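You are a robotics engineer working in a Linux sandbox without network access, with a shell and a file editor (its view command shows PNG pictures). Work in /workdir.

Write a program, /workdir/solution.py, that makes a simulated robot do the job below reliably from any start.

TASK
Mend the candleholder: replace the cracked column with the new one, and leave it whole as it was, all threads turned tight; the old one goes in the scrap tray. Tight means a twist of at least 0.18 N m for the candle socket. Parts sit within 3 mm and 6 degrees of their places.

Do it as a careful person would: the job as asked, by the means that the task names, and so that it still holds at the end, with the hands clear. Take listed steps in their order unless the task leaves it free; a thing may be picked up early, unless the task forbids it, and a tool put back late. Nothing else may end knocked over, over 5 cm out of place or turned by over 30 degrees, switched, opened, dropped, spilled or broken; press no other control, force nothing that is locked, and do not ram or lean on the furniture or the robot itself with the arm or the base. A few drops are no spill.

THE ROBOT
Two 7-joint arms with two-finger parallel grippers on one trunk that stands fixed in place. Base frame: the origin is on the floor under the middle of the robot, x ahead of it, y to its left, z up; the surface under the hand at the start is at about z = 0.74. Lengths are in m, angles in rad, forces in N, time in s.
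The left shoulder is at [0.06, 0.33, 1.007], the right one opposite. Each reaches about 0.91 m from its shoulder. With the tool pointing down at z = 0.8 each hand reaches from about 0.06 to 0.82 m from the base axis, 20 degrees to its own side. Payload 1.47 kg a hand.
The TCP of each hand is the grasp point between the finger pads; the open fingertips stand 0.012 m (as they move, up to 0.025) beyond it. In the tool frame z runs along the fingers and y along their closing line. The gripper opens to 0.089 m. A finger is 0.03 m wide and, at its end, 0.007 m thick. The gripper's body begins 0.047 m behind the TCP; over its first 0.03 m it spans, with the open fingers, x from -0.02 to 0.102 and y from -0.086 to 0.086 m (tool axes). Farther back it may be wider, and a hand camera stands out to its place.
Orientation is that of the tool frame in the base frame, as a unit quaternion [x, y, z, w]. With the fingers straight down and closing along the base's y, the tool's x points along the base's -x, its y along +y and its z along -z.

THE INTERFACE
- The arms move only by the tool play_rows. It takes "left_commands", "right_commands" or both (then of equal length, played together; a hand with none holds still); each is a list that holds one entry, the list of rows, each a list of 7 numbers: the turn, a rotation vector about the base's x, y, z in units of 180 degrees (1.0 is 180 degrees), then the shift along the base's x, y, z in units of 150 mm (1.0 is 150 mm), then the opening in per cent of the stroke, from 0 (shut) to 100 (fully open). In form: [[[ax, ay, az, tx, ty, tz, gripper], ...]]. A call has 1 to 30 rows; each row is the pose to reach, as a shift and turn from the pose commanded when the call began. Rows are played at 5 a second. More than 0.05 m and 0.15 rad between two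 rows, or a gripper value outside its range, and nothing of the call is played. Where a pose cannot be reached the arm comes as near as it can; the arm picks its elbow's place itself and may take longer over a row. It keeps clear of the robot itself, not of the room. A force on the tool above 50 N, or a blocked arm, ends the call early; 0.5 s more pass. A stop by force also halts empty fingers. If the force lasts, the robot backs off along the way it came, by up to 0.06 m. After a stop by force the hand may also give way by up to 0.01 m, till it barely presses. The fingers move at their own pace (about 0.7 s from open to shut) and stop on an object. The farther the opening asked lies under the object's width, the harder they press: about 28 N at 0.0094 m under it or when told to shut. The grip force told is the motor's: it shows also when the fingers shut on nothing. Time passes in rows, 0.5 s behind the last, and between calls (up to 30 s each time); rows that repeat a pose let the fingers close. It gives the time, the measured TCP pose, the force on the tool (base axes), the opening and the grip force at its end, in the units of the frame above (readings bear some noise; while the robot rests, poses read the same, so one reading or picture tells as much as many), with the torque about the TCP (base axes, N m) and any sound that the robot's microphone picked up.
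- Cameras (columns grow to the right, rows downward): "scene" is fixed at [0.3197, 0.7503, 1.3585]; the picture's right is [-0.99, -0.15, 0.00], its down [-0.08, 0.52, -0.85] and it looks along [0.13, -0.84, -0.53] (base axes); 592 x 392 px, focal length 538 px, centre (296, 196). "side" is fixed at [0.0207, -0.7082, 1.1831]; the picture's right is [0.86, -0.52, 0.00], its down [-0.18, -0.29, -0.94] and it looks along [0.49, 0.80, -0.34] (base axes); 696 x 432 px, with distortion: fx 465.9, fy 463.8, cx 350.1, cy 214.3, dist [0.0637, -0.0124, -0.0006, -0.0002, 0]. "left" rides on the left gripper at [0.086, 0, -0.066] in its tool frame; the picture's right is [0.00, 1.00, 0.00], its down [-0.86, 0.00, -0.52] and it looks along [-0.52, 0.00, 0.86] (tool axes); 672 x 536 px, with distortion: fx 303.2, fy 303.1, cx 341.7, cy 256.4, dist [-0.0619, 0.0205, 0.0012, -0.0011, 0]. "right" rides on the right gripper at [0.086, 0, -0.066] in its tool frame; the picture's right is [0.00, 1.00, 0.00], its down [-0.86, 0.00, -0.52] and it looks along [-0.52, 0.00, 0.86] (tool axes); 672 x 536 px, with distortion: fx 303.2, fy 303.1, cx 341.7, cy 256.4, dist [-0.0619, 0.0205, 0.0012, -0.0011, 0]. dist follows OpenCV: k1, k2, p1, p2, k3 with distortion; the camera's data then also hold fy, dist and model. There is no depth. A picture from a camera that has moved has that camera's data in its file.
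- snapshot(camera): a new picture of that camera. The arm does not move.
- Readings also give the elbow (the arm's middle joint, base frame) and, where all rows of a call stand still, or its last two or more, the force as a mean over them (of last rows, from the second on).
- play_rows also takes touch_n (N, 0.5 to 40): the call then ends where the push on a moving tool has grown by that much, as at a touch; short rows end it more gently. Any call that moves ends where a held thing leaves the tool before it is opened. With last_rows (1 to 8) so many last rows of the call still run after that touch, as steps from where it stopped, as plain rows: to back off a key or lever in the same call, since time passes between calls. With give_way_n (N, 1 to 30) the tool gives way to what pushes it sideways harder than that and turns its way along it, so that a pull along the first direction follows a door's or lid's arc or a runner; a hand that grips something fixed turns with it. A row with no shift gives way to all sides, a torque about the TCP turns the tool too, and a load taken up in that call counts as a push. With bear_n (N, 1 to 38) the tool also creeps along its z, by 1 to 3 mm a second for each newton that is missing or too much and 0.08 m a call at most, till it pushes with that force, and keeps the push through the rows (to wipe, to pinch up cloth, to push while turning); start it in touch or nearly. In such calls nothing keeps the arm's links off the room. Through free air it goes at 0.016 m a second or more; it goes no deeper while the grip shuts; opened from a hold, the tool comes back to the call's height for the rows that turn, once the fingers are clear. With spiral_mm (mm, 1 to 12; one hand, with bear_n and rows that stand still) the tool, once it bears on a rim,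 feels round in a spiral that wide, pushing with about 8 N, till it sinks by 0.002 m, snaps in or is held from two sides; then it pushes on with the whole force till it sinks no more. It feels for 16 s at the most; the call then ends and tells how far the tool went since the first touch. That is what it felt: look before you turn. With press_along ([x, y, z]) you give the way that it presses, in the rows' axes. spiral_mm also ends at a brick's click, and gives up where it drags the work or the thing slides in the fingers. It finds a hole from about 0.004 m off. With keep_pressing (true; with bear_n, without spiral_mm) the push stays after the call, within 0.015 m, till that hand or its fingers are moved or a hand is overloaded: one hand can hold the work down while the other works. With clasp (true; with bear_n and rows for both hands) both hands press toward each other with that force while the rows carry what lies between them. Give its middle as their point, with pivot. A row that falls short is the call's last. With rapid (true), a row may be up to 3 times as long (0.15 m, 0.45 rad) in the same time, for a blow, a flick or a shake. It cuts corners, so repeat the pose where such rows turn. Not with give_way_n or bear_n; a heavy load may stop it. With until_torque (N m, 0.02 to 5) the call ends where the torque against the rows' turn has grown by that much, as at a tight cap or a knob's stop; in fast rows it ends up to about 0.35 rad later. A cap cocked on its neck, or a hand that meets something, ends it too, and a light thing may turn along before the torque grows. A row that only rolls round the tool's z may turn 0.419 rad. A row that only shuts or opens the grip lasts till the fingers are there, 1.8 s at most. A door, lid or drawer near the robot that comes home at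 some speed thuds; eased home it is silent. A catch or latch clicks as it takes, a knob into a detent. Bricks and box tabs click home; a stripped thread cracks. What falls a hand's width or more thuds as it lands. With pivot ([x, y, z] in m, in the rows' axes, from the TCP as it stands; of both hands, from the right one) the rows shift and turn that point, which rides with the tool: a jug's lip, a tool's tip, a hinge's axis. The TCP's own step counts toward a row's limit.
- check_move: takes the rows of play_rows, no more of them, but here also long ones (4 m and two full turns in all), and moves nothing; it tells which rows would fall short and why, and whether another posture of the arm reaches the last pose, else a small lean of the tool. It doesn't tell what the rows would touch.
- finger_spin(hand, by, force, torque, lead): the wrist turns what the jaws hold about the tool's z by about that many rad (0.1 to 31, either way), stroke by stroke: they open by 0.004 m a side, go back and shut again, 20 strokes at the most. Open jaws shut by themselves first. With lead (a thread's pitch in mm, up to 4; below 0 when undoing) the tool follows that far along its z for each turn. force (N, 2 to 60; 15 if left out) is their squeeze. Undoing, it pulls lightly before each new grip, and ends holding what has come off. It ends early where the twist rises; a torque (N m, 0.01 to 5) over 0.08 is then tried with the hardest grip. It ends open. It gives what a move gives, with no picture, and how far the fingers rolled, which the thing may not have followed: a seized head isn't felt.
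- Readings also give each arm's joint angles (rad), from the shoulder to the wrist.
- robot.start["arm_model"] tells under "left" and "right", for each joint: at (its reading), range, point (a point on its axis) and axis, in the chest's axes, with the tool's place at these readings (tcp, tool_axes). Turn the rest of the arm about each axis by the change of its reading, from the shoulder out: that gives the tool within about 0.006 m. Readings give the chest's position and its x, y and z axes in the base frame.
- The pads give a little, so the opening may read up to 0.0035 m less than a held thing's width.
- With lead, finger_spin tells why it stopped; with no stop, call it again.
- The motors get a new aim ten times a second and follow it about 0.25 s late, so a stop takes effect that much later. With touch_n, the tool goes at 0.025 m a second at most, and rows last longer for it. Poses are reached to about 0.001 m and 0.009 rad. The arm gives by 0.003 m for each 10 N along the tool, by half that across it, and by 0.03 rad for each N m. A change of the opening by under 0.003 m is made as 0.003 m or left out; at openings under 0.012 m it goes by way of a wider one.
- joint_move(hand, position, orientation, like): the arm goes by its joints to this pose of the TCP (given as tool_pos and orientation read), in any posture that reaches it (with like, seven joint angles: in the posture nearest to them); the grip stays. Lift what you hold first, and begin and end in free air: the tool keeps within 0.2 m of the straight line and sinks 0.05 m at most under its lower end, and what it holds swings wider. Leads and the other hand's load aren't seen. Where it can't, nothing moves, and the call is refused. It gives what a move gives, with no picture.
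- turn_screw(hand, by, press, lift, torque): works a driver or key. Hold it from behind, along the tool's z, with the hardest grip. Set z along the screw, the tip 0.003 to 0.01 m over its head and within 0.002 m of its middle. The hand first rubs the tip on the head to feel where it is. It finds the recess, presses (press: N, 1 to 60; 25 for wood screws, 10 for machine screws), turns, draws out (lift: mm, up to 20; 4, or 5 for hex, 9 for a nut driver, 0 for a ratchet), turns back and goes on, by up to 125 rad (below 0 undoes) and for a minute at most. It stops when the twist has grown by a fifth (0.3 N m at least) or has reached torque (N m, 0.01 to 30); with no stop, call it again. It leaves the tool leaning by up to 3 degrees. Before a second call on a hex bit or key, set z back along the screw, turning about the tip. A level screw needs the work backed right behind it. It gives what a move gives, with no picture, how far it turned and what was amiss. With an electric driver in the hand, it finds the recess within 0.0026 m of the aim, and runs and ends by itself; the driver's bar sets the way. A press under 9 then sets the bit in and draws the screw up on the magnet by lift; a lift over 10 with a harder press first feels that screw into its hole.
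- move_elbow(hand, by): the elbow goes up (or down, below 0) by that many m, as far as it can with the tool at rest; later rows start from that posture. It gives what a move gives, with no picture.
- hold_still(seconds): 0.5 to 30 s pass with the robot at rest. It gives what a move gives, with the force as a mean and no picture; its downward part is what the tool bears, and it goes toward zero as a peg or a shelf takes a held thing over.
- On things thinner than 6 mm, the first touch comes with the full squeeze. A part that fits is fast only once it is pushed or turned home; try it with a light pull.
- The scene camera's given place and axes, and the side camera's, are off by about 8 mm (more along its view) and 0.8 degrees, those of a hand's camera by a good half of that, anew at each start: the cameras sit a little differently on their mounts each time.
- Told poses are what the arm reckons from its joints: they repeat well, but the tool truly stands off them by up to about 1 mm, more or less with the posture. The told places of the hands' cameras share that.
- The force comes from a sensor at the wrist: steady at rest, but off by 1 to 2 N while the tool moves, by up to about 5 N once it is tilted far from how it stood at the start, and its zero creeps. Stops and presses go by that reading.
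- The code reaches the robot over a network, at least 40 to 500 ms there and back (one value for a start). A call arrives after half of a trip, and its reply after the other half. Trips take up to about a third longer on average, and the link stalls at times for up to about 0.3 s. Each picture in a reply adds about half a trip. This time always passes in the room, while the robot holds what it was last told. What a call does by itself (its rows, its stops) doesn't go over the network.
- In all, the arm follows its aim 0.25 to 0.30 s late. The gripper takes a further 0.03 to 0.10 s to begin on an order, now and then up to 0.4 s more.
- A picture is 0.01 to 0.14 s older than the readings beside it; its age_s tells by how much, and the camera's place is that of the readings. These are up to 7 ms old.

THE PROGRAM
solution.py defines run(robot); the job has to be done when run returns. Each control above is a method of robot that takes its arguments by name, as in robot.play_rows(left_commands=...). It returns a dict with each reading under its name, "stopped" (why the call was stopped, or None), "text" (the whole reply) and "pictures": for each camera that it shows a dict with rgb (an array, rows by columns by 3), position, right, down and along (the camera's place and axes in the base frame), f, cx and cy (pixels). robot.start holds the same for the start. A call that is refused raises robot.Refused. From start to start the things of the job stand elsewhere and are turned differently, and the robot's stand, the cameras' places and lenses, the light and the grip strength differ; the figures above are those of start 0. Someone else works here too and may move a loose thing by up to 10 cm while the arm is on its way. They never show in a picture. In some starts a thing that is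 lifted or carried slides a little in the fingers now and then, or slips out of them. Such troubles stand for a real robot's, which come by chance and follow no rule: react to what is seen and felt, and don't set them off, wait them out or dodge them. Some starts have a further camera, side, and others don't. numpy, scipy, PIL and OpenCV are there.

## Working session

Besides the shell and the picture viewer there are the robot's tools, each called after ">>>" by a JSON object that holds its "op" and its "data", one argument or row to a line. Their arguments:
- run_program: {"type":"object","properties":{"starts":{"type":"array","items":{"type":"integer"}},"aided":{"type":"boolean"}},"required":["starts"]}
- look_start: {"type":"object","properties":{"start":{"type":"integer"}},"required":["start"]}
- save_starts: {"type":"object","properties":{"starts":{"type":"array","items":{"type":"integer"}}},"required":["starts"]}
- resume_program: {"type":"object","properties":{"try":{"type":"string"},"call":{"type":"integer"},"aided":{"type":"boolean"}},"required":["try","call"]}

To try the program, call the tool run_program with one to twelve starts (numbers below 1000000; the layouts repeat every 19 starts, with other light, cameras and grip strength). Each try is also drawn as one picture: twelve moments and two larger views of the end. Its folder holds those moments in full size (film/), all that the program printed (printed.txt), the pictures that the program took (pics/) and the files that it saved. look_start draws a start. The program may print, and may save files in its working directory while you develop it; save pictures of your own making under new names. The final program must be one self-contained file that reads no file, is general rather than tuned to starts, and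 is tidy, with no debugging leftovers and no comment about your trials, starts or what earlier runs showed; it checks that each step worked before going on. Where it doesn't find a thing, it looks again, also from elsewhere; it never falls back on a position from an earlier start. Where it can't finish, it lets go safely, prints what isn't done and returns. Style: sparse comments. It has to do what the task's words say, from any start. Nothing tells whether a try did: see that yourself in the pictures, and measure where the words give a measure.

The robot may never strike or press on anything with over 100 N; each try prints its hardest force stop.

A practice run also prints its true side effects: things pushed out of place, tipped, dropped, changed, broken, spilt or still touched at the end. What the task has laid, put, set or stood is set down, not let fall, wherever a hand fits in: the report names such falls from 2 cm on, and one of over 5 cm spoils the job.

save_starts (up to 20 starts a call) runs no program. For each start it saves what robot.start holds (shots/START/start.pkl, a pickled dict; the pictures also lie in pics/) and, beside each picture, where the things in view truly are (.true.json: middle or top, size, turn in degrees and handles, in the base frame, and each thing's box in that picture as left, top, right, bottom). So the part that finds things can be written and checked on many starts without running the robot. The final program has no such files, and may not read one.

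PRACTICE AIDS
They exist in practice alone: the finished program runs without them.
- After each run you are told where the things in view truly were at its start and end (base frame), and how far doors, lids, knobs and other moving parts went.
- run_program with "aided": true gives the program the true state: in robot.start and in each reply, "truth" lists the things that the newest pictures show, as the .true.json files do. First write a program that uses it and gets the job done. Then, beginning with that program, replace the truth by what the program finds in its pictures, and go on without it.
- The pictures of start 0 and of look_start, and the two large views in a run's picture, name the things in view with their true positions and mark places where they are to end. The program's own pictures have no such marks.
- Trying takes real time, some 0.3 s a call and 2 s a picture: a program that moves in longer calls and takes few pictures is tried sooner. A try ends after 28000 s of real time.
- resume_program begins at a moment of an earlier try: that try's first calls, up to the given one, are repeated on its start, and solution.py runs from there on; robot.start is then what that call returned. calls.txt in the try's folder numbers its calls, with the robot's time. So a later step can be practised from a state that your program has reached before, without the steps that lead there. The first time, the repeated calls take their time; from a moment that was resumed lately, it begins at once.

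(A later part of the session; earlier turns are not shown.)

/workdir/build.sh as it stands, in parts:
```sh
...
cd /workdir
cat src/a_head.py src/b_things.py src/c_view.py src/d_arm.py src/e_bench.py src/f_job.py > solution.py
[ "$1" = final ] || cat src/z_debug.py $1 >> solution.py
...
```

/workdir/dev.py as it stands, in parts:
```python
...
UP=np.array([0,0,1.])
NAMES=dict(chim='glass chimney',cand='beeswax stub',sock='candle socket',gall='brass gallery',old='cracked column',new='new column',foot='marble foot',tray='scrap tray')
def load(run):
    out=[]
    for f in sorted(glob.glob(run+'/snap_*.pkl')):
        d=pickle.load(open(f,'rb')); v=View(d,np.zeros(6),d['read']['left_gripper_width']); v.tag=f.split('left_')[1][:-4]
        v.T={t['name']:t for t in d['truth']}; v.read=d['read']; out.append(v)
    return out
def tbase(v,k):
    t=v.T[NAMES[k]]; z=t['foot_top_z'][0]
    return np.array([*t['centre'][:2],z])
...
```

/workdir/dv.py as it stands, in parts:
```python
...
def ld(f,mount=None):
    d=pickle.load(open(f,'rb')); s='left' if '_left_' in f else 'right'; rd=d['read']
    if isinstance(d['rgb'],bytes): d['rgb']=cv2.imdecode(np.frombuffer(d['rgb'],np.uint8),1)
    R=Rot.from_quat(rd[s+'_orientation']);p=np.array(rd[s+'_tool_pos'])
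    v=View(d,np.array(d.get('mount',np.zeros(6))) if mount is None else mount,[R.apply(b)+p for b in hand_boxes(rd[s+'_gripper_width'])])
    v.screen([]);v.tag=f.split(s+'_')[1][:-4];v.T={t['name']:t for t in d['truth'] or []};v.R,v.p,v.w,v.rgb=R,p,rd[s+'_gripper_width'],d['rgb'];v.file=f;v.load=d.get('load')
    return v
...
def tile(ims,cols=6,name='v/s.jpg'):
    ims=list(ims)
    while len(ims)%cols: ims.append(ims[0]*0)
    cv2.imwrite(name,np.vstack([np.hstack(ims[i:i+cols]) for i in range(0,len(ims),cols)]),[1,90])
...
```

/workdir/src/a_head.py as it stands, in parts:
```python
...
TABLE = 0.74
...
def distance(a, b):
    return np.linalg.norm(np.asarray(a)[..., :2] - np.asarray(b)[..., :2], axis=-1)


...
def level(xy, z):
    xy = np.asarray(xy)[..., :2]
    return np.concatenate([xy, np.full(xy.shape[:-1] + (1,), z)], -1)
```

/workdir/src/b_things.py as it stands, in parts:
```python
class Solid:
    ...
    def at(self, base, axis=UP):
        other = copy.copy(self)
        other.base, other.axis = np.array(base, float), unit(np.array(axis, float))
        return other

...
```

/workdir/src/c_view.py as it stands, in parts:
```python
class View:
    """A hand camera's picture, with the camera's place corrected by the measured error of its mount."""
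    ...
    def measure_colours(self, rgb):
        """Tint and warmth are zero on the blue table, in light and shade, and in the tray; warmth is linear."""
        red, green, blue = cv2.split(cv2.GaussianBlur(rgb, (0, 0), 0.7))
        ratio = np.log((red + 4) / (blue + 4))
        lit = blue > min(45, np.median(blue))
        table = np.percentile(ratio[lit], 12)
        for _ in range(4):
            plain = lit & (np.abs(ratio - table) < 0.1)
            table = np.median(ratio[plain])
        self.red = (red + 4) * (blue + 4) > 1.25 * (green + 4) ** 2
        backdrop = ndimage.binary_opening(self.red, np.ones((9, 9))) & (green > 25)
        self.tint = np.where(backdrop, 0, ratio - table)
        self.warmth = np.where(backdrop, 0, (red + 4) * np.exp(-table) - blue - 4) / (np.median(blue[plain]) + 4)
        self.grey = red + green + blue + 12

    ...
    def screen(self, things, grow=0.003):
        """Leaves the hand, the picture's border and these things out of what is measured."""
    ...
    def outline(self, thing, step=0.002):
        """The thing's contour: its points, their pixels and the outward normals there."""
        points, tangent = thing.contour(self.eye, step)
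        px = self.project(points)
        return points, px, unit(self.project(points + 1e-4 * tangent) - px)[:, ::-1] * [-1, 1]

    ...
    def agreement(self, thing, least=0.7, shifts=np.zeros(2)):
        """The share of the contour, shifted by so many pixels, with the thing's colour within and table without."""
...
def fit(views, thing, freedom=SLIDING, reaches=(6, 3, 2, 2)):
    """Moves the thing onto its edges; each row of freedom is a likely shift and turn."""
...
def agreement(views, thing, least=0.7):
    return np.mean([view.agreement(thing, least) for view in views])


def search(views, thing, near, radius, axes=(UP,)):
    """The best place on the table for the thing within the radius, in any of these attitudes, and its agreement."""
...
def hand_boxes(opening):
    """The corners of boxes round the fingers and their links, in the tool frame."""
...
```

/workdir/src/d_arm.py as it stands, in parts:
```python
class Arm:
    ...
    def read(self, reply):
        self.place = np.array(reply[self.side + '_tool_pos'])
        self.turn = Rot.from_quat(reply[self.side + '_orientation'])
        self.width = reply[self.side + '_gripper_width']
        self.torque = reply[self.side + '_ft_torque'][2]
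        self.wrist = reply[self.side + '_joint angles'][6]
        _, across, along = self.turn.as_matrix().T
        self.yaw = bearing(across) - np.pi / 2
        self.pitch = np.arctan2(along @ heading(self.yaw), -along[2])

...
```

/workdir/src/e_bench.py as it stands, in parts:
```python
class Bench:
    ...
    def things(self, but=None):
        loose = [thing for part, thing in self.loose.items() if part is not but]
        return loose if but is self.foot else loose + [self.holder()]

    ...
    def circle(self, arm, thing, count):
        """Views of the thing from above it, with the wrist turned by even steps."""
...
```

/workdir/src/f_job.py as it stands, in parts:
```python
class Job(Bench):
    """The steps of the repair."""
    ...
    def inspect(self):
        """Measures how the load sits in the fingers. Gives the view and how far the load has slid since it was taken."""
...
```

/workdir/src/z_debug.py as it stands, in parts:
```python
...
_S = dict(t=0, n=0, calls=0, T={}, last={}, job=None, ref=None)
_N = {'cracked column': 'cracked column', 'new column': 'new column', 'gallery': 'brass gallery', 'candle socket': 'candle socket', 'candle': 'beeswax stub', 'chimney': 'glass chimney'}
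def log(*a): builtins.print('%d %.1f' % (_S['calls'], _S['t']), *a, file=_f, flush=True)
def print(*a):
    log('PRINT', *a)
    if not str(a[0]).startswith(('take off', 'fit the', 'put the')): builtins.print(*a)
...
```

```bash
cd /workdir; awk '$1>=170 && $1<=182' runs/015_start4/log.txt | cut -c1-300; for s in 7 9; do echo == $s; grep -E 'SLID|PRINT|insp|MOVED|TEXT|POSTURE|ident|found' runs/015_start$s/log.txt | cut -c1-230; done
```

```text
170 287.2   foot True [389.24 153.26] [  0.2   1.3 -46. ]
175 294.6   HELD cracked column [ 1.5 -0.5 53.7] tilt 0 w 0.0337 z 0.8577 ['fetch', 'take_off', 'draw_off', 'shift']
175 294.6   TEXT ['stopped in row 11 (left hand): the held thing left the tool; the commanded pose is now the measured one'] ['fetch', 'take_off', 'draw_off', 'shift']
175 294.6    . {'touch_n': 6} True [0.3895, 0.1533, 0.8577] F [-0.6, 0.3, 0.0] Tz -0.01 w 0.0337 j7 -1.087 footyaw -162.0 ['fetch', 'take_off', 'draw_off', 'shift']
176 294.6   insp cracked column slide inf 0.00 d [0. 0. 0.] lean 0.0 err [-0.5  1.4 49.9] 40
177 298.2    . {'touch_n': 6} False [0.3892, 0.1539, 0.9077] F [0.2, 0.2, -1.3] Tz -0.01 w 0.0337 j7 -1.098 footyaw -162.0 ['fetch', 'take_off', 'draw_off', 'shift']
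178 300.6   MOVED marble foot [0.389, 0.152, 0.796] -> [0.396, 0.152, 0.804] -164.0 tilt 9 hand [0.3868, -0.0058, 0.8775] ['discard', 'carry', 'travel']
178 300.6   SLID cracked column [-155.5  -10.9   67.1] tilt 9 w 0.0 z 0.8775 ['discard', 'carry', 'travel']
178 300.6   TEXT ['stopped in row 10 (left hand): the held thing left the tool; the commanded pose is now the measured one'] ['discard', 'carry', 'travel']
178 300.6 PRINT Trouble with the cracked column: it is not in the fingers.
179 302.3   MOVED marble foot [0.396, 0.152, 0.804] -> [0.394, 0.161, 0.796] -169.0 tilt 0 hand [0.3869, -0.0059, 1.0] ['find', 'go']
179 302.3   MOVED cracked column [0.397, 0.15, 0.811] -> [0.394, 0.161, 0.803] 133.0 tilt 0 hand [0.3869, -0.0059, 1.0] ['find', 'go']
== 7
24 53.9   insp chimney slide 1.3 0.67 d [-0.11  1.23 -0.22] lean -0.3 err [-1.  -0.8  0. ] 8
26 58.0   insp chimney slide 1.6 1.00 d [-0.3   1.32 -0.79] lean -0.4 err [-1.4 -1.   0.7] 9
44 85.4   insp candle slide 0.9 0.80 d [-0.35  0.78 -0.3 ] lean 0.1 err [-0.3 -0.4 -1.4] 14
46 89.2   insp candle slide 0.2 0.98 d [-0.11  0.11 -0.08] lean 0.2 err [ 0.3 -0.9 -1.2] 15
106 183.7   MOVED candle socket [0.503, 0.251, 0.867] -> [0.503, 0.251, 0.872] 15.0 tilt 0 hand [0.5035, 0.2511, 0.8956] ['fetch', 'take_off', 'unscrew', 'shift']
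109 186.6   insp candle socket slide 0.7 0.47 d [-0.31 -0.38 -0.48] lean -0.0 err [-0.  -0.9  0.2] 26
112 195.8   insp candle socket slide 0.9 0.93 d [ 0.41  0.82 -0.15] lean -0.2 err [-0.9 -0.1  0.1] 27
131 224.3   insp gallery slide 1.0 0.97 d [-0.32  0.57 -0.81] lean 0.2 err [-0.5 -0.8  0.5] 32
133 228.7   insp gallery slide 1.8 0.60 d [-1.42  0.64 -1.  ] lean -0.5 err [ 0.1 -0.6  1.1] 33
150 259.6   insp cracked column slide 1.1 0.94 d [-0.43  0.88  0.45] lean -0.8 err [-0.2  0.2 -0.3] 38
152 264.4   insp cracked column slide 0.9 0.93 d [-0.51  0.64  0.22] lean -1.2 err [-0.4 -0.4  0.5] 39
181 310.1   insp cracked column slide 0.7 0.72 d [-0.05  0.3   0.64] lean 0.1 err [ 0.6  0.6 -0.4] 49
194 332.1   ident cracked column True (array([ 0.53, -0.21,  0.78]), array([0., 0., 1.]), array([ 0.9,  0.7, -4. ])) true tilt 0 53
205 358.9   insp new column slide 0.5 0.84 d [-0.04  0.48  0.  ] lean -0.4 err [-0.7 -0.5 -0. ] 56
207 364.1   insp new column slide 0.9 0.84 d [-0.01  0.6   0.18] lean -1.3 err [-0.3 -0.1 -0.4] 57
225 391.3   insp gallery slide 0.7 0.58 d [ 0.3   0.41 -0.5 ] lean -0.0 err [-0.6 -0.9  0.4] 60
227 396.2   insp gallery slide 1.7 0.97 d [1.2  1.15 0.14] lean -0.3 err [-1.1 -0.4 -0.1] 61
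243 416.5   insp candle socket slide 1.1 0.93 d [0.94 0.52 0.09] lean -0.3 err [-0.6 -0.7 -0.1] 64
245 419.8   insp candle socket slide 15.4 0.84 d [ 2.12  1.   -3.7 ] lean 21.6 err [-0.6 -1.8  3.6] 65
245 419.8 PRINT Trouble with the candle socket: it has slid in the fingers.
247 423.5   insp candle socket slide 5.4 0.93 d [-1.25  0.74  1.18] lean -7.8 err [-1.   1.5 -1. ] 66
248 425.4   SLID candle socket [-0.3 -0.1 24. ] tilt 8 w 0.0304 z 0.8108 ['park', 'set_down', 'go']
263 442.2   insp candle socket slide 0.9 0.89 d [ 0.06  0.94 -0.08] lean -0.0 err [-0.6 -1.  -0. ] 70
265 445.5   insp candle socket slide 7.0 0.85 d [ 0.57  1.03 -1.  ] lean 10.0 err [-0.6 -1.4  0.7] 71
265 445.5 PRINT Trouble with the candle socket: it has slid in the fingers.
267 449.2   insp candle socket slide 1.0 0.91 d [-0.13  0.88  0.39] lean -0.8 err [-0.2  0.1  0.2] 72
285 469.9   insp candle socket slide 0.8 0.90 d [ 0.2   0.7  -0.33] lean -0.2 err [-0.9 -0.2 -0.3] 76
287 473.2   insp candle socket slide 1.3 0.69 d [ 0.23  1.27 -0.28] lean -0.1 err [-1.2 -0.7 -0.3] 77
292 495.7   TEXT ['the left tool went since the first touch: [0.0005, -0.0013, -0.0008]'] ['assemble', 'push_home']
339 575.8 PRINT The candle socket took a twist of 0.31 N m.
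350 590.5   insp candle slide 0.3 0.92 d [-0.04  0.25 -0.16] lean -0.1 err [-0.2 -0.5 -1.4] 86
352 594.1   insp candle slide 0.7 0.81 d [-0.16  0.6  -0.29] lean -0.0 err [-0.3 -0.9 -1.3] 87
367 614.8   insp chimney slide 0.9 1.00 d [ 0.55  0.3  -0.69] lean -0.6 err [ 0.  -0.5  0.6] 90
369 618.3   insp chimney slide 0.7 0.68 d [ 0.    0.36 -0.65] lean -0.5 err [-0.9 -0.3  1.2] 91
375 629.5 PRINT The candleholder is mended.
== 9
24 55.5   insp chimney slide 0.9 0.70 d [-0.82 -0.01  0.29] lean -0.4 err [0.7 0.8 0.2] 8
26 59.7   insp chimney slide 0.5 0.99 d [-0.5  -0.18  0.12] lean -0.6 err [ 0.1  0.9 -0.3] 9
45 89.7   insp candle slide 9.2 0.93 d [-6.9   0.33  6.14] lean -11.3 err [-0.2  8.4 -8.4] 14
47 91.6   insp candle slide 9.1 0.89 d [-6.8  -0.    6.06] lean -11.3 err [-0.2  8.2 -8. ] 15
48 95.3   SLID beeswax stub [-3.4  1.1 57.2] tilt 0 w 0.0 z 0.8272 ['park', 'carry', 'travel']
48 95.3   TEXT ['stopped in row 13 (left hand): the held thing left the tool; the commanded pose is now the measured one'] ['park', 'carry', 'travel']
48 95.3 PRINT Trouble with the candle: it is not in the fingers.
59 114.2   ident candle True (array([0.56, 0.44, 0.77]), array([0., 0., 1.]), array([ 0.2,  1. , -1.6])) true tilt 0 19
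59 114.2   found candle loose
72 133.2   insp candle slide 0.6 1.00 d [ 0.05 -0.18  0.52] lean 0.4 err [ 0.1  0.8 -1.8] 22
147 252.0   MOVED candle socket [0.517, 0.265, 0.867] -> [0.517, 0.265, 0.873] -82.0 tilt 0 hand [0.5167, 0.2653, 0.8975] ['fetch', 'take_off', 'unscrew', 'shift']
150 255.1   insp candle socket slide 6.2 0.93 d [-0.29  0.99  0.99] lean -8.9 err [ 0.8  0.7 -0.3] 34
153 264.1   insp candle socket slide 5.7 0.97 d [-2.13 -0.14  1.28] lean -8.1 err [ 0.3  2.1 -1.1] 35
154 265.8   SLID candle socket [ 0.3 -0.6 25.2] tilt 8 w 0.0305 z 0.814 ['park', 'set_down', 'go']
174 295.8   insp gallery slide 0.3 0.98 d [-0.19 -0.04  0.24] lean -0.3 err [-0.3  1.3 -0.3] 40
176 299.9   insp gallery slide 0.5 1.00 d [-0.08 -0.25  0.05] lean -0.7 err [-0.3  0.9 -0.5] 41
194 333.3   insp cracked column slide 1.4 0.85 d [-0.07 -0.11  1.37] lean -1.0 err [ 0.7  0.6 -0.9] 46
197 338.8   insp cracked column slide 1.6 0.90 d [-0.48  0.03  1.51] lean -0.7 err [-0.3  0.9 -0.9] 48
213 364.4   insp new column slide 0.6 0.95 d [-0.12 -0.55  0.32] lean -0.8 err [0.6 0.6 0.2] 52
215 368.8   insp new column slide 1.0 0.99 d [-0.34 -0.46  0.55] lean -1.4 err [ 0.5  0.6 -0.4] 53
233 396.6   insp gallery slide 0.6 0.98 d [-0.17 -0.    0.29] lean -0.9 err [-0.4  0.5 -0.2] 56
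235 400.7   insp gallery slide 0.5 0.99 d [ 0.11 -0.16  0.28] lean -0.8 err [ 0.3  0.9 -0.7] 57
250 420.8   insp candle socket slide 0.8 0.95 d [-0.18 -0.69  0.39] lean 0.2 err [-0.1  0.7  0. ] 60
252 424.3   insp candle socket slide 0.6 0.89 d [-0.34 -0.02  0.44] lean 0.3 err [ 0.4  0.6 -0.3] 61
306 515.9 PRINT The candle socket took a twist of 0.31 N m.
319 533.0   insp candle slide 0.6 1.00 d [ 0.15 -0.22  0.53] lean 0.3 err [ 0.4  0.6 -2.3] 70
321 536.8   insp candle slide 0.7 0.93 d [ 0.2  -0.07  0.69] lean 0.4 err [ 0.3  0.1 -2.4] 71
337 560.1   insp chimney slide 0.4 0.99 d [0.11 0.12 0.4 ] lean -0.5 err [0.2 0.6 0.1] 74
339 563.8   insp chimney slide 0.7 0.70 d [-0.49  0.48  0.23] lean -1.1 err [-0.6  1.1 -0.3] 75
345 575.6 PRINT The candleholder is mended.
```

```bash
cd /workdir; ls runs; ls runs/015_start9 | grep -v snap; cat runs/015_start9/printed.txt; awk '$1>=42 && $1<=50' runs/015_start9/log.txt | cut -c1-260; awk '$1>=25 && $1<=35' runs/015_start4/log.txt | cut -c1-260
```

```text
002_start0
003_start0
004_start0
005_start0
006_start0
007_start0
008_start0
009_start0
010_start1
010_start2
010_start3
011_start4
011_start5
011_start6
011_start7
011_start8
011_start9
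012_start2
013_start2
014_start2
014_start8
014_start9
015_start1
015_start4
015_start7
015_start9
calls.txt
film
film.png
log.txt
pics
printed.txt
solution.py
Trouble with the candle: it is not in the fingers.
The candle socket took a twist of 0.31 N m.
The candleholder is mended.
t 578.9 calls 346 pics 76 cpu 24
44 89.7   HELD beeswax stub [ 1.2  0.1 22.3] tilt 0 w 0.0211 z 0.9583 ['fetch', 'take_off', 'draw_off', 'shift']
44 89.7    . {'touch_n': 6} False [0.517, 0.2662, 0.9583] F [0.1, 0.2, -0.4] Tz 0.0 w 0.0211 j7 -1.426 footyaw -85.0 ['fetch', 'take_off', 'draw_off', 'shift']
45 89.7   insp candle slide 9.2 0.93 d [-6.9   0.33  6.14] lean -11.3 err [-0.2  8.4 -8.4] 14
46 91.6    . {'touch_n': 6} False [0.5167, 0.2661, 0.9667] F [0.2, 0.2, -0.5] Tz -0.01 w 0.0211 j7 -1.424 footyaw -85.0 ['fetch', 'take_off', 'draw_off', 'shift']
47 91.6   insp candle slide 9.1 0.89 d [-6.8  -0.    6.06] lean -11.3 err [-0.2  8.2 -8. ] 15
48 95.3   SLID beeswax stub [-3.4  1.1 57.2] tilt 0 w 0.0 z 0.8272 ['park', 'carry', 'travel']
48 95.3   TEXT ['stopped in row 13 (left hand): the held thing left the tool; the commanded pose is now the measured one'] ['park', 'carry', 'travel']
48 95.3 PRINT Trouble with the candle: it is not in the fingers.
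26 60.2   HELD glass chimney [ 0.8 -0.2 43. ] tilt 0 w 0.05 z 1.042 ['fetch', 'take_off', 'draw_off', 'shift']
26 60.2    . {'touch_n': 6} False [0.386, 0.156, 1.042] F [0.3, 0.3, -1.1] Tz -0.01 w 0.05 j7 -1.131 footyaw -168.0 ['fetch', 'take_off', 'draw_off', 'shift']
27 60.2   insp chimney slide 1.2 0.80 d [-0.33 -1.12  0.23] lean -0.4 err [ 0.9  1.1 -0. ] 8
28 64.2   SLID glass chimney [ 0.8 -1.1 49.8] tilt 0 w 0.0472 z 0.8708 ['park', 'carry', 'travel']
29 64.2   insp chimney slide 2.2 0.86 d [-0.08 -1.63  1.41] lean -1.8 err [0.3 0.9 5.6] 9
32 68.8    . {'touch_n': 3} True [0.5107, 0.2719, 0.8499] F [-0.2, 0.3, 0.7] Tz 0.0 w 0.0472 j7 -1.18 footyaw -168.0 ['park', 'set_down', 'shift']
35 71.0 DONE park chimney
```

```bash
cd /workdir; cat > t20.py <<'E'
exec(open('dv.py').read())
fs=['runs/015_start4/snap_040*','runs/015_start4/snap_041*','runs/015_start4/snap_042*','runs/015_start1/snap_041*','runs/015_start1/snap_042*','runs/015_start1/snap_043*','runs/015_start9/snap_014*','runs/015_start7/snap_065*','runs/015_start1/snap_026*']
ims=[]
for f in fs:
    v=ld(glob.glob(f)[0]); im=v.rgb[:,:,::-1].copy(); cv2.putText(im,f[9:],(5,20),0,.7,(0,255,255),2); ims.append(cv2.resize(im,(560,447)))
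tile(ims,3)
E
python t20.py
```

```text
(no output)
```

View /workdir/v/s.jpg

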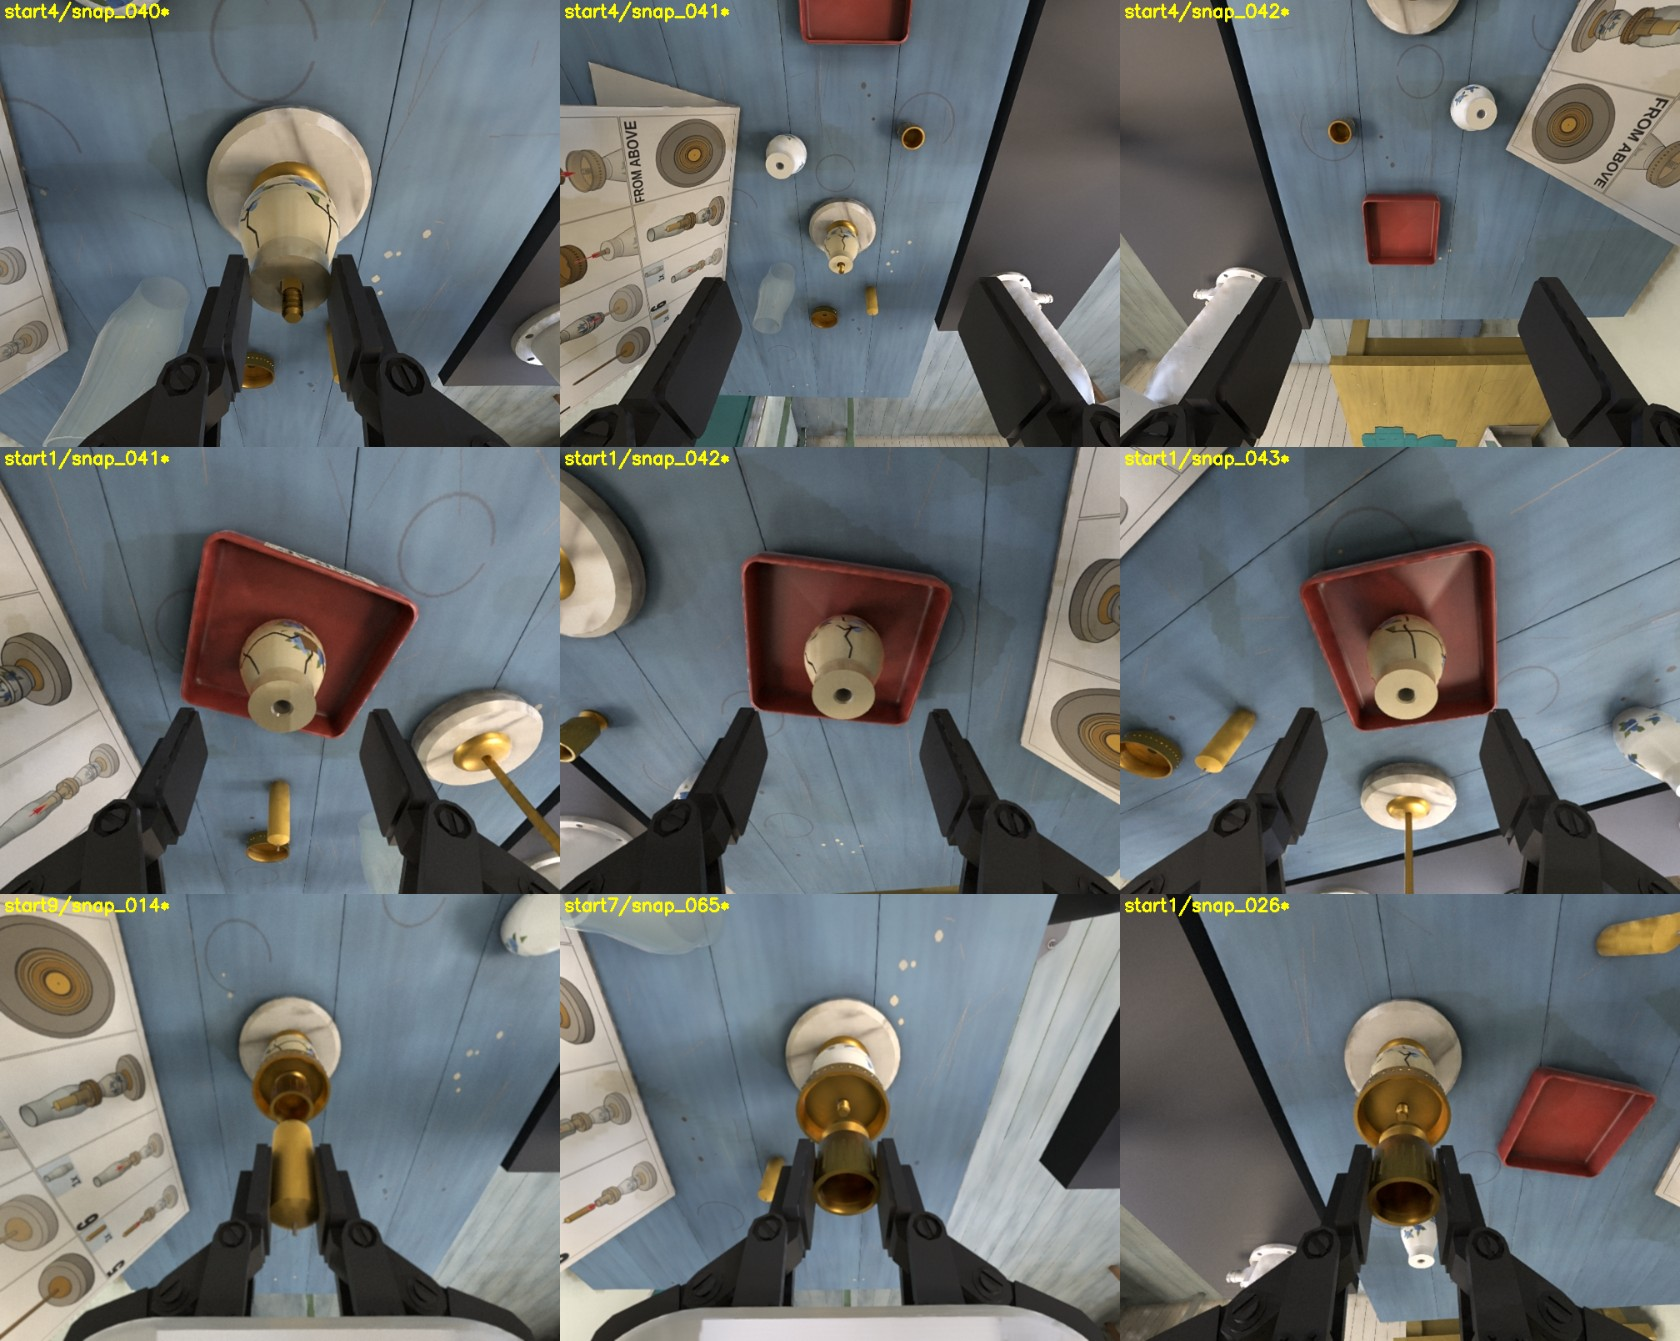

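```bash
cd /workdir; cat > dv.py <<'E'
import glob,pickle,sys,time,types
_src=''.join(open(f'src/{f}.py').read() for f in ('a_head','b_things','c_view','d_arm','e_bench','f_job'))
exec(_src)
np.set_printoptions(precision=2,suppress=True,linewidth=200)
NAMES=dict(chimney='glass chimney',candle='beeswax stub',socket='candle socket',gallery='brass gallery',old='cracked column',new='new column',foot='marble foot',tray='scrap tray')
KEY={'chimney':'chimney','candle':'candle','candle socket':'socket','gallery':'gallery','cracked column':'old','new column':'new'}
def ld(f,mount=None):
    if '*' in f: f=glob.glob(f)[0]
    d=pickle.load(open(f,'rb')); s='left' if '_left_' in f else 'right'; rd=d['read']
    if isinstance(d['rgb'],bytes): d['rgb']=cv2.imdecode(np.frombuffer(d['rgb'],np.uint8),1)
    R=Rot.from_quat(rd[s+'_orientation']);p=np.array(rd[s+'_tool_pos'])
    v=View(d,np.array(d.get('mount',np.zeros(6))) if mount is None else mount,[R.apply(b)+p for b in hand_boxes(rd[s+'_gripper_width'])])
    v.screen([]);v.tag=f.split(s+'_')[1][:-4];v.T={t['name']:t for t in d['truth'] or []};v.R,v.p,v.w,v.rgb=R,p,rd[s+'_gripper_width'],d['rgb'];v.file=f;v.load=d.get('load');v.rd=rd;v.side=s;v.mount=d.get('mount')
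    return v
def job(v):
    """a Job set up from the truth of a snapshot"""
    J=Job(types.SimpleNamespace(start=v.rd)); J.arm=getattr(J,v.side); J.arm.look=lambda screens=():(v.screen(screens),v)[1]
    J.stack=[]; J.foot.base=level(np.array(v.T['marble foot']['centre']),TABLE) if 'marble foot' in v.T else np.array([0,0,TABLE])
    held=v.load and KEY[v.load[0]]
    for k in ('old','new','gallery','socket','candle','chimney'):
        if NAMES[k] in v.T and k!=held:
            t=true(v,k,J)
            if distance(t.base,J.foot.base)<0.01: J.stack.append(getattr(J,k))
            else: J.loose[getattr(J,k)]=t
    if held: J.arm.load=J.arm.taken=getattr(J,held).at(v.load[1],v.load[2])
    return J
def true(v,k,J):
    t=v.T[NAMES[k]]; return getattr(J,k).at([*t['centre'][:2],t['foot_top_z'][0]])
def draw(v,things,crop=None,size=300,note=''):
    im=v.rgb[:,:,::-1].copy(); im[v.open==0]//=2
    pxs=[v.outline(t)[1] for t in things]
    if crop is None: a=np.vstack(pxs); c=(a.max(0)+a.min(0))/2;s=size/(np.ptp(a,axis=0).max()+30)
    else: c=np.array([336,268]);s=size/672
    im=cv2.warpAffine(im,np.array([[s,0,size/2-s*c[0]],[0,s,size/2-s*c[1]]]),(size,size),flags=cv2.INTER_CUBIC)
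    for px,col in zip(pxs,[(0,0,255),(0,255,0),(255,255,0)]*3):
        for p in px: cv2.circle(im,tuple(np.round((p-c)*s+size/2).astype(int).tolist()),1,col,-1)
    cv2.putText(im,v.file.split('/')[1][-6:]+' '+v.file.split('snap_')[1][:3]+' '+note,(3,15),0,.5,(0,255,255),1)
    return im
def tile(ims,cols=6,name='v/s.jpg'):
    ims=list(ims)
    while len(ims)%cols: ims.append(ims[0]*0)
    cv2.imwrite(name,np.vstack([np.hstack(ims[i:i+cols]) for i in range(0,len(ims),cols)]),[1,90])
E
cat > t21.py <<'E'
exec(open('dv.py').read())
ims=[]
for f in sorted(glob.glob('runs/01[45]*/snap*inspect.pkl')):
    v=ld(f);J=job(v);k=KEY[v.load[0]]
    if k not in('socket','candle','gallery') or NAMES[k] not in v.T: continue
    v.screen(J.things()); t=true(v,k,J); t=t.at(level(v.p,t.base[2]))
    x,y,z=v.R.as_matrix().T
    fr=np.vstack([np.column_stack([[x,y,z],np.zeros((3,3))])*0.001,np.r_[0,0,0,y*0.02]])
    b=fit([v],t,fr,(3,2,2)); a=v.agreement(b,.25)
    if a<0.76:
        im=draw(v,[b],note='%.2f'%a)
        ims.append(im)
print(len(ims)); tile(ims[:18])
E
python t21.py
```

```text
13
```

View /workdir/v/s.jpg

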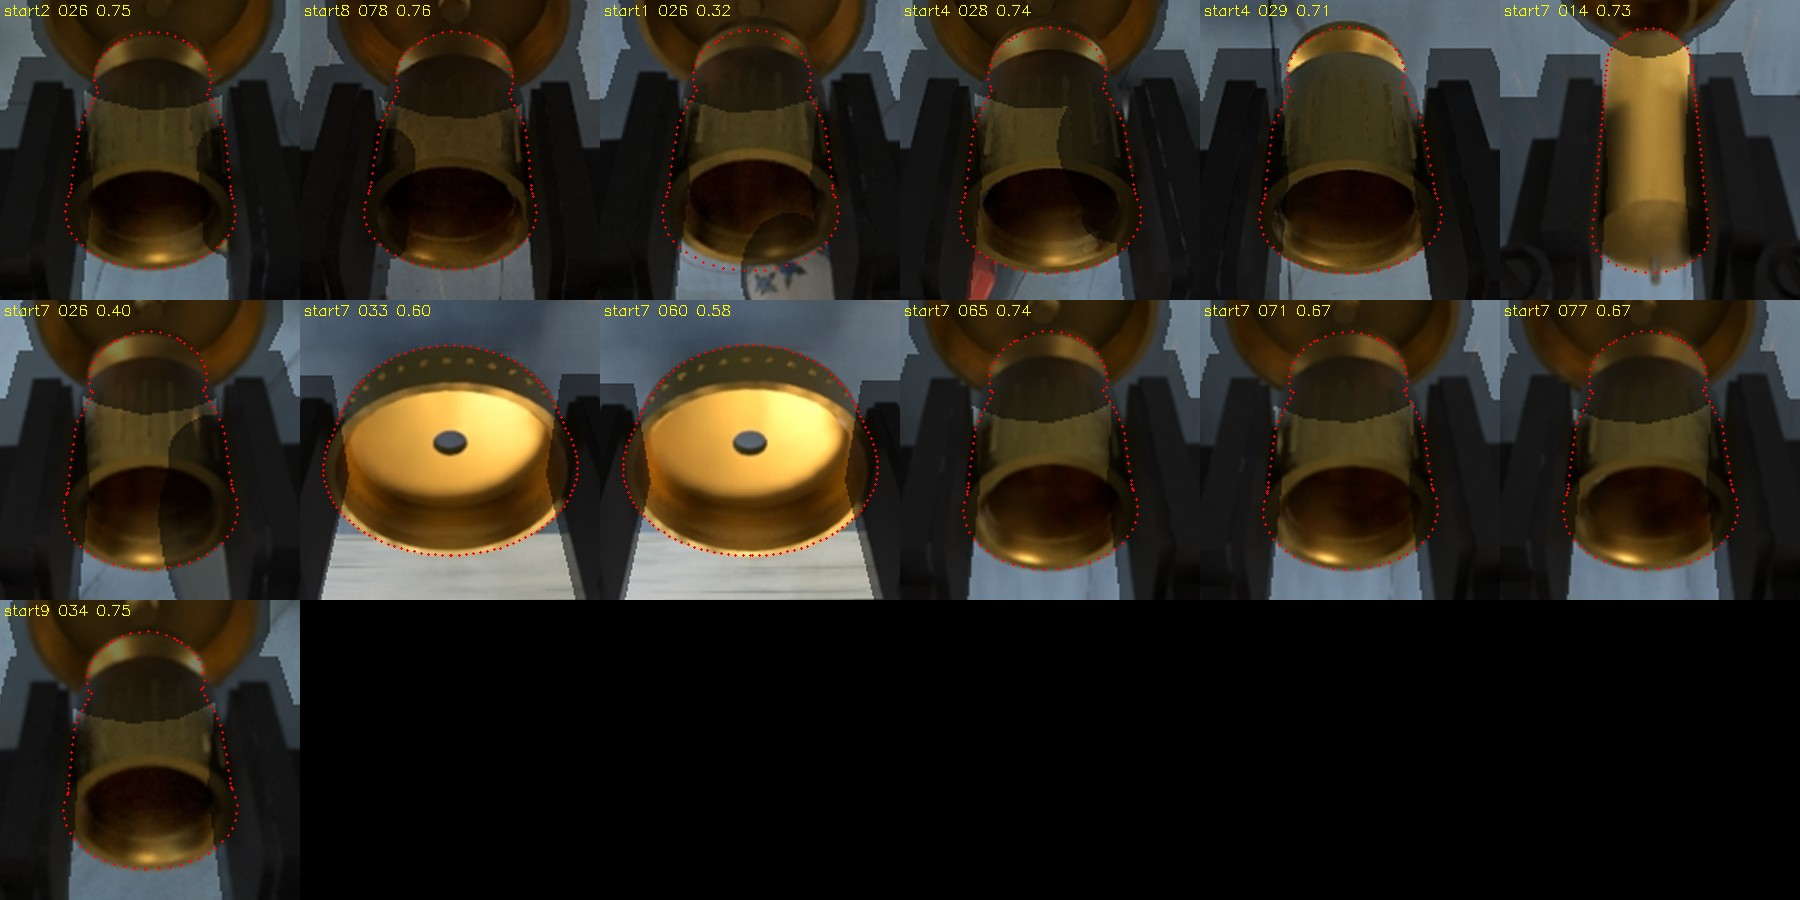

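```bash
cd /workdir; cat > t22.py <<'E'
exec(open('dv.py').read())
ims=[]
for f in ['runs/015_start1/snap_041*','runs/015_start1/snap_043*','runs/015_start7/snap_050*','runs/015_start9/snap_049*','runs/015_start7/snap_066*','runs/015_start1/snap_033*']:
    v=ld(f); r,g,b=cv2.split(cv2.GaussianBlur(v.rgb.astype(np.float32),(0,0),.7))
    ims.append(cv2.resize(v.rgb[:,:,::-1],(336,268)))
    for m in [(v.red,g>25),(v.red,r>25),((r+4)*(b+4)>1.25*(g+4)**2)&(b+4>0.6*(g+4)),]:
        if isinstance(m,tuple): k=ndimage.binary_opening(m[0],np.ones((9,9)))&m[1]
        else: k=ndimage.binary_opening(m,np.ones((9,9)))
        im=v.rgb[:,:,::-1].copy(); im[k]=(0,255,0); ims.append(cv2.resize(im,(336,268)))
tile(ims,4)
E
python t22.py
```

```text
(no output)
```

View /workdir/v/s.jpg

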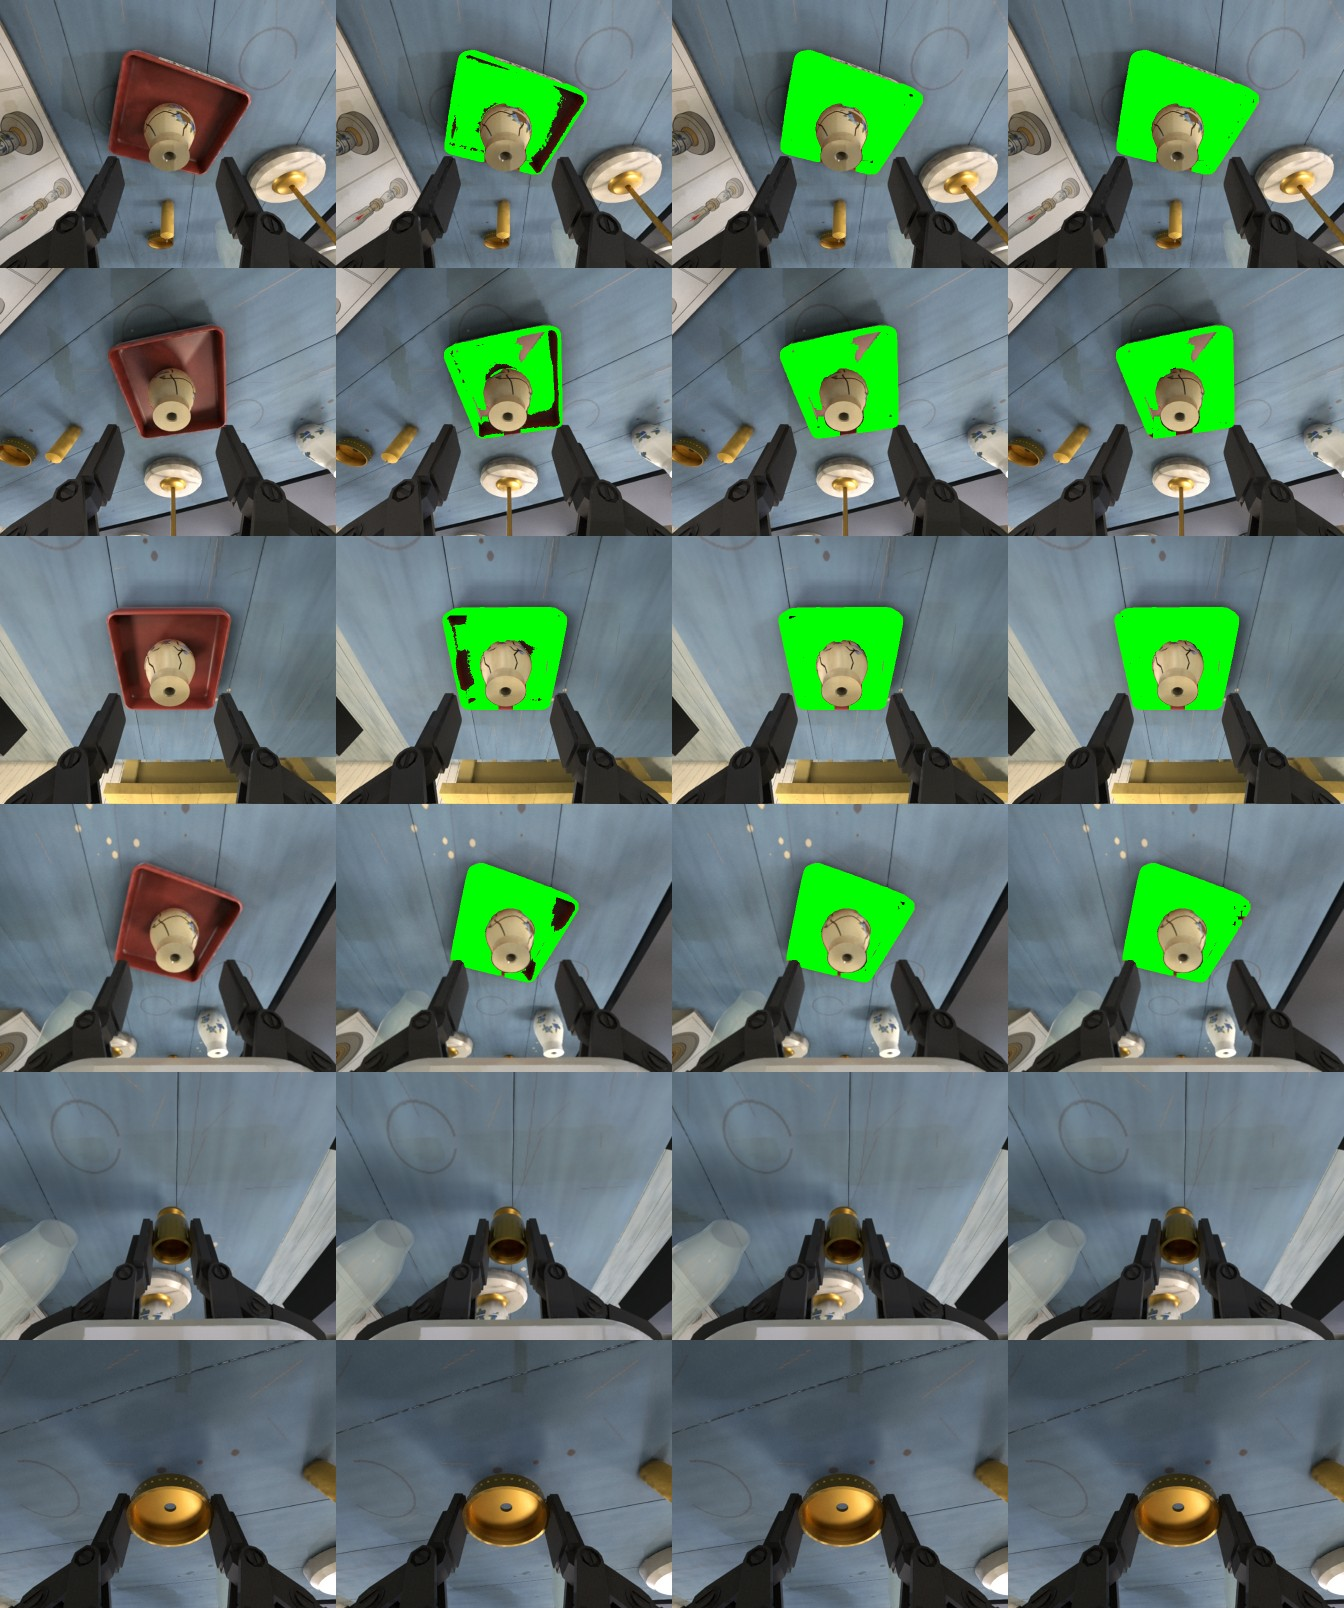

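```bash
cd /workdir; python - <<'E'
import re
def sub(f,a,b,n=1):
    s=open(f).read(); assert s.count(a)>=1,(f,a); open(f,'w').write(s.replace(a,b) if n==0 else s.replace(a,b,n))
def between(f,a,b,new):
    s=open(f).read(); i=s.index(a); j=s.index(b,i); open(f,'w').write(s[:i]+new+s[j:])
sub('src/c_view.py',"""        self.red = (red + 4) * (blue + 4) > 1.25 * (green + 4) ** 2
        backdrop = ndimage.binary_opening(self.red, np.ones((9, 9))) & (green > 25)
""","""        redness = (red + 4) * (blue + 4) / (green + 4) ** 2
        self.red = redness > 1.25 * np.median(redness[plain])
        backdrop = ndimage.binary_opening(self.red & (red > 25), np.ones((7, 7)))
""")
E
cat > ed.py <<'E'
def sub(f,a,b,n=1):
    f='src/'+f; s=open(f).read(); assert s.count(a)>=1,(f,a); open(f,'w').write(s.replace(a,b) if n==0 else s.replace(a,b,n))
def between(f,a,b,new):
    f='src/'+f; s=open(f).read(); i=s.index(a); j=s.index(b,i) if b else len(s); open(f,'w').write(s[:i]+new+s[j:])
E
cat > t23.py <<'E'
exec(open('dv.py').read())
for r in sorted(glob.glob('runs/01[245]*')):
    out=[];tab=[]
    for f in sorted(glob.glob(r+'/snap*'))[::1]:
        if not any(k in f for k in('discard-leave','identify')): continue
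        v=ld(f);J=job(v)
        if J.old not in J.loose or 'scrap tray' not in v.T or distance(J.loose[J.old].base,v.T['scrap tray']['centre'])>.05: continue
        v.screen(J.things(J.old)); t,s=search([v],J.old,J.loose[J.old].base,.04)
        out.append(s)
        R,G,B=v.rgb.astype(float).transpose(2,0,1)+4; tab.append(np.median((R*B/G/G)[np.abs(v.tint)<.05]))
        if len(out)>5: break
    print(r,np.array(out),np.array(tab[:1]))
E
python t23.py
```

```text
runs/012_start2 [] []
runs/014_start2 [] []
runs/014_start8 [] []
runs/014_start9 [] []
runs/015_start1 [0.62 0.82 0.77 0.85 0.84 0.89] [0.97]
runs/015_start4 [] []
runs/015_start7 [0.79 0.83 0.79 0.84] [0.94]
runs/015_start9 [0.87] [0.95]
```

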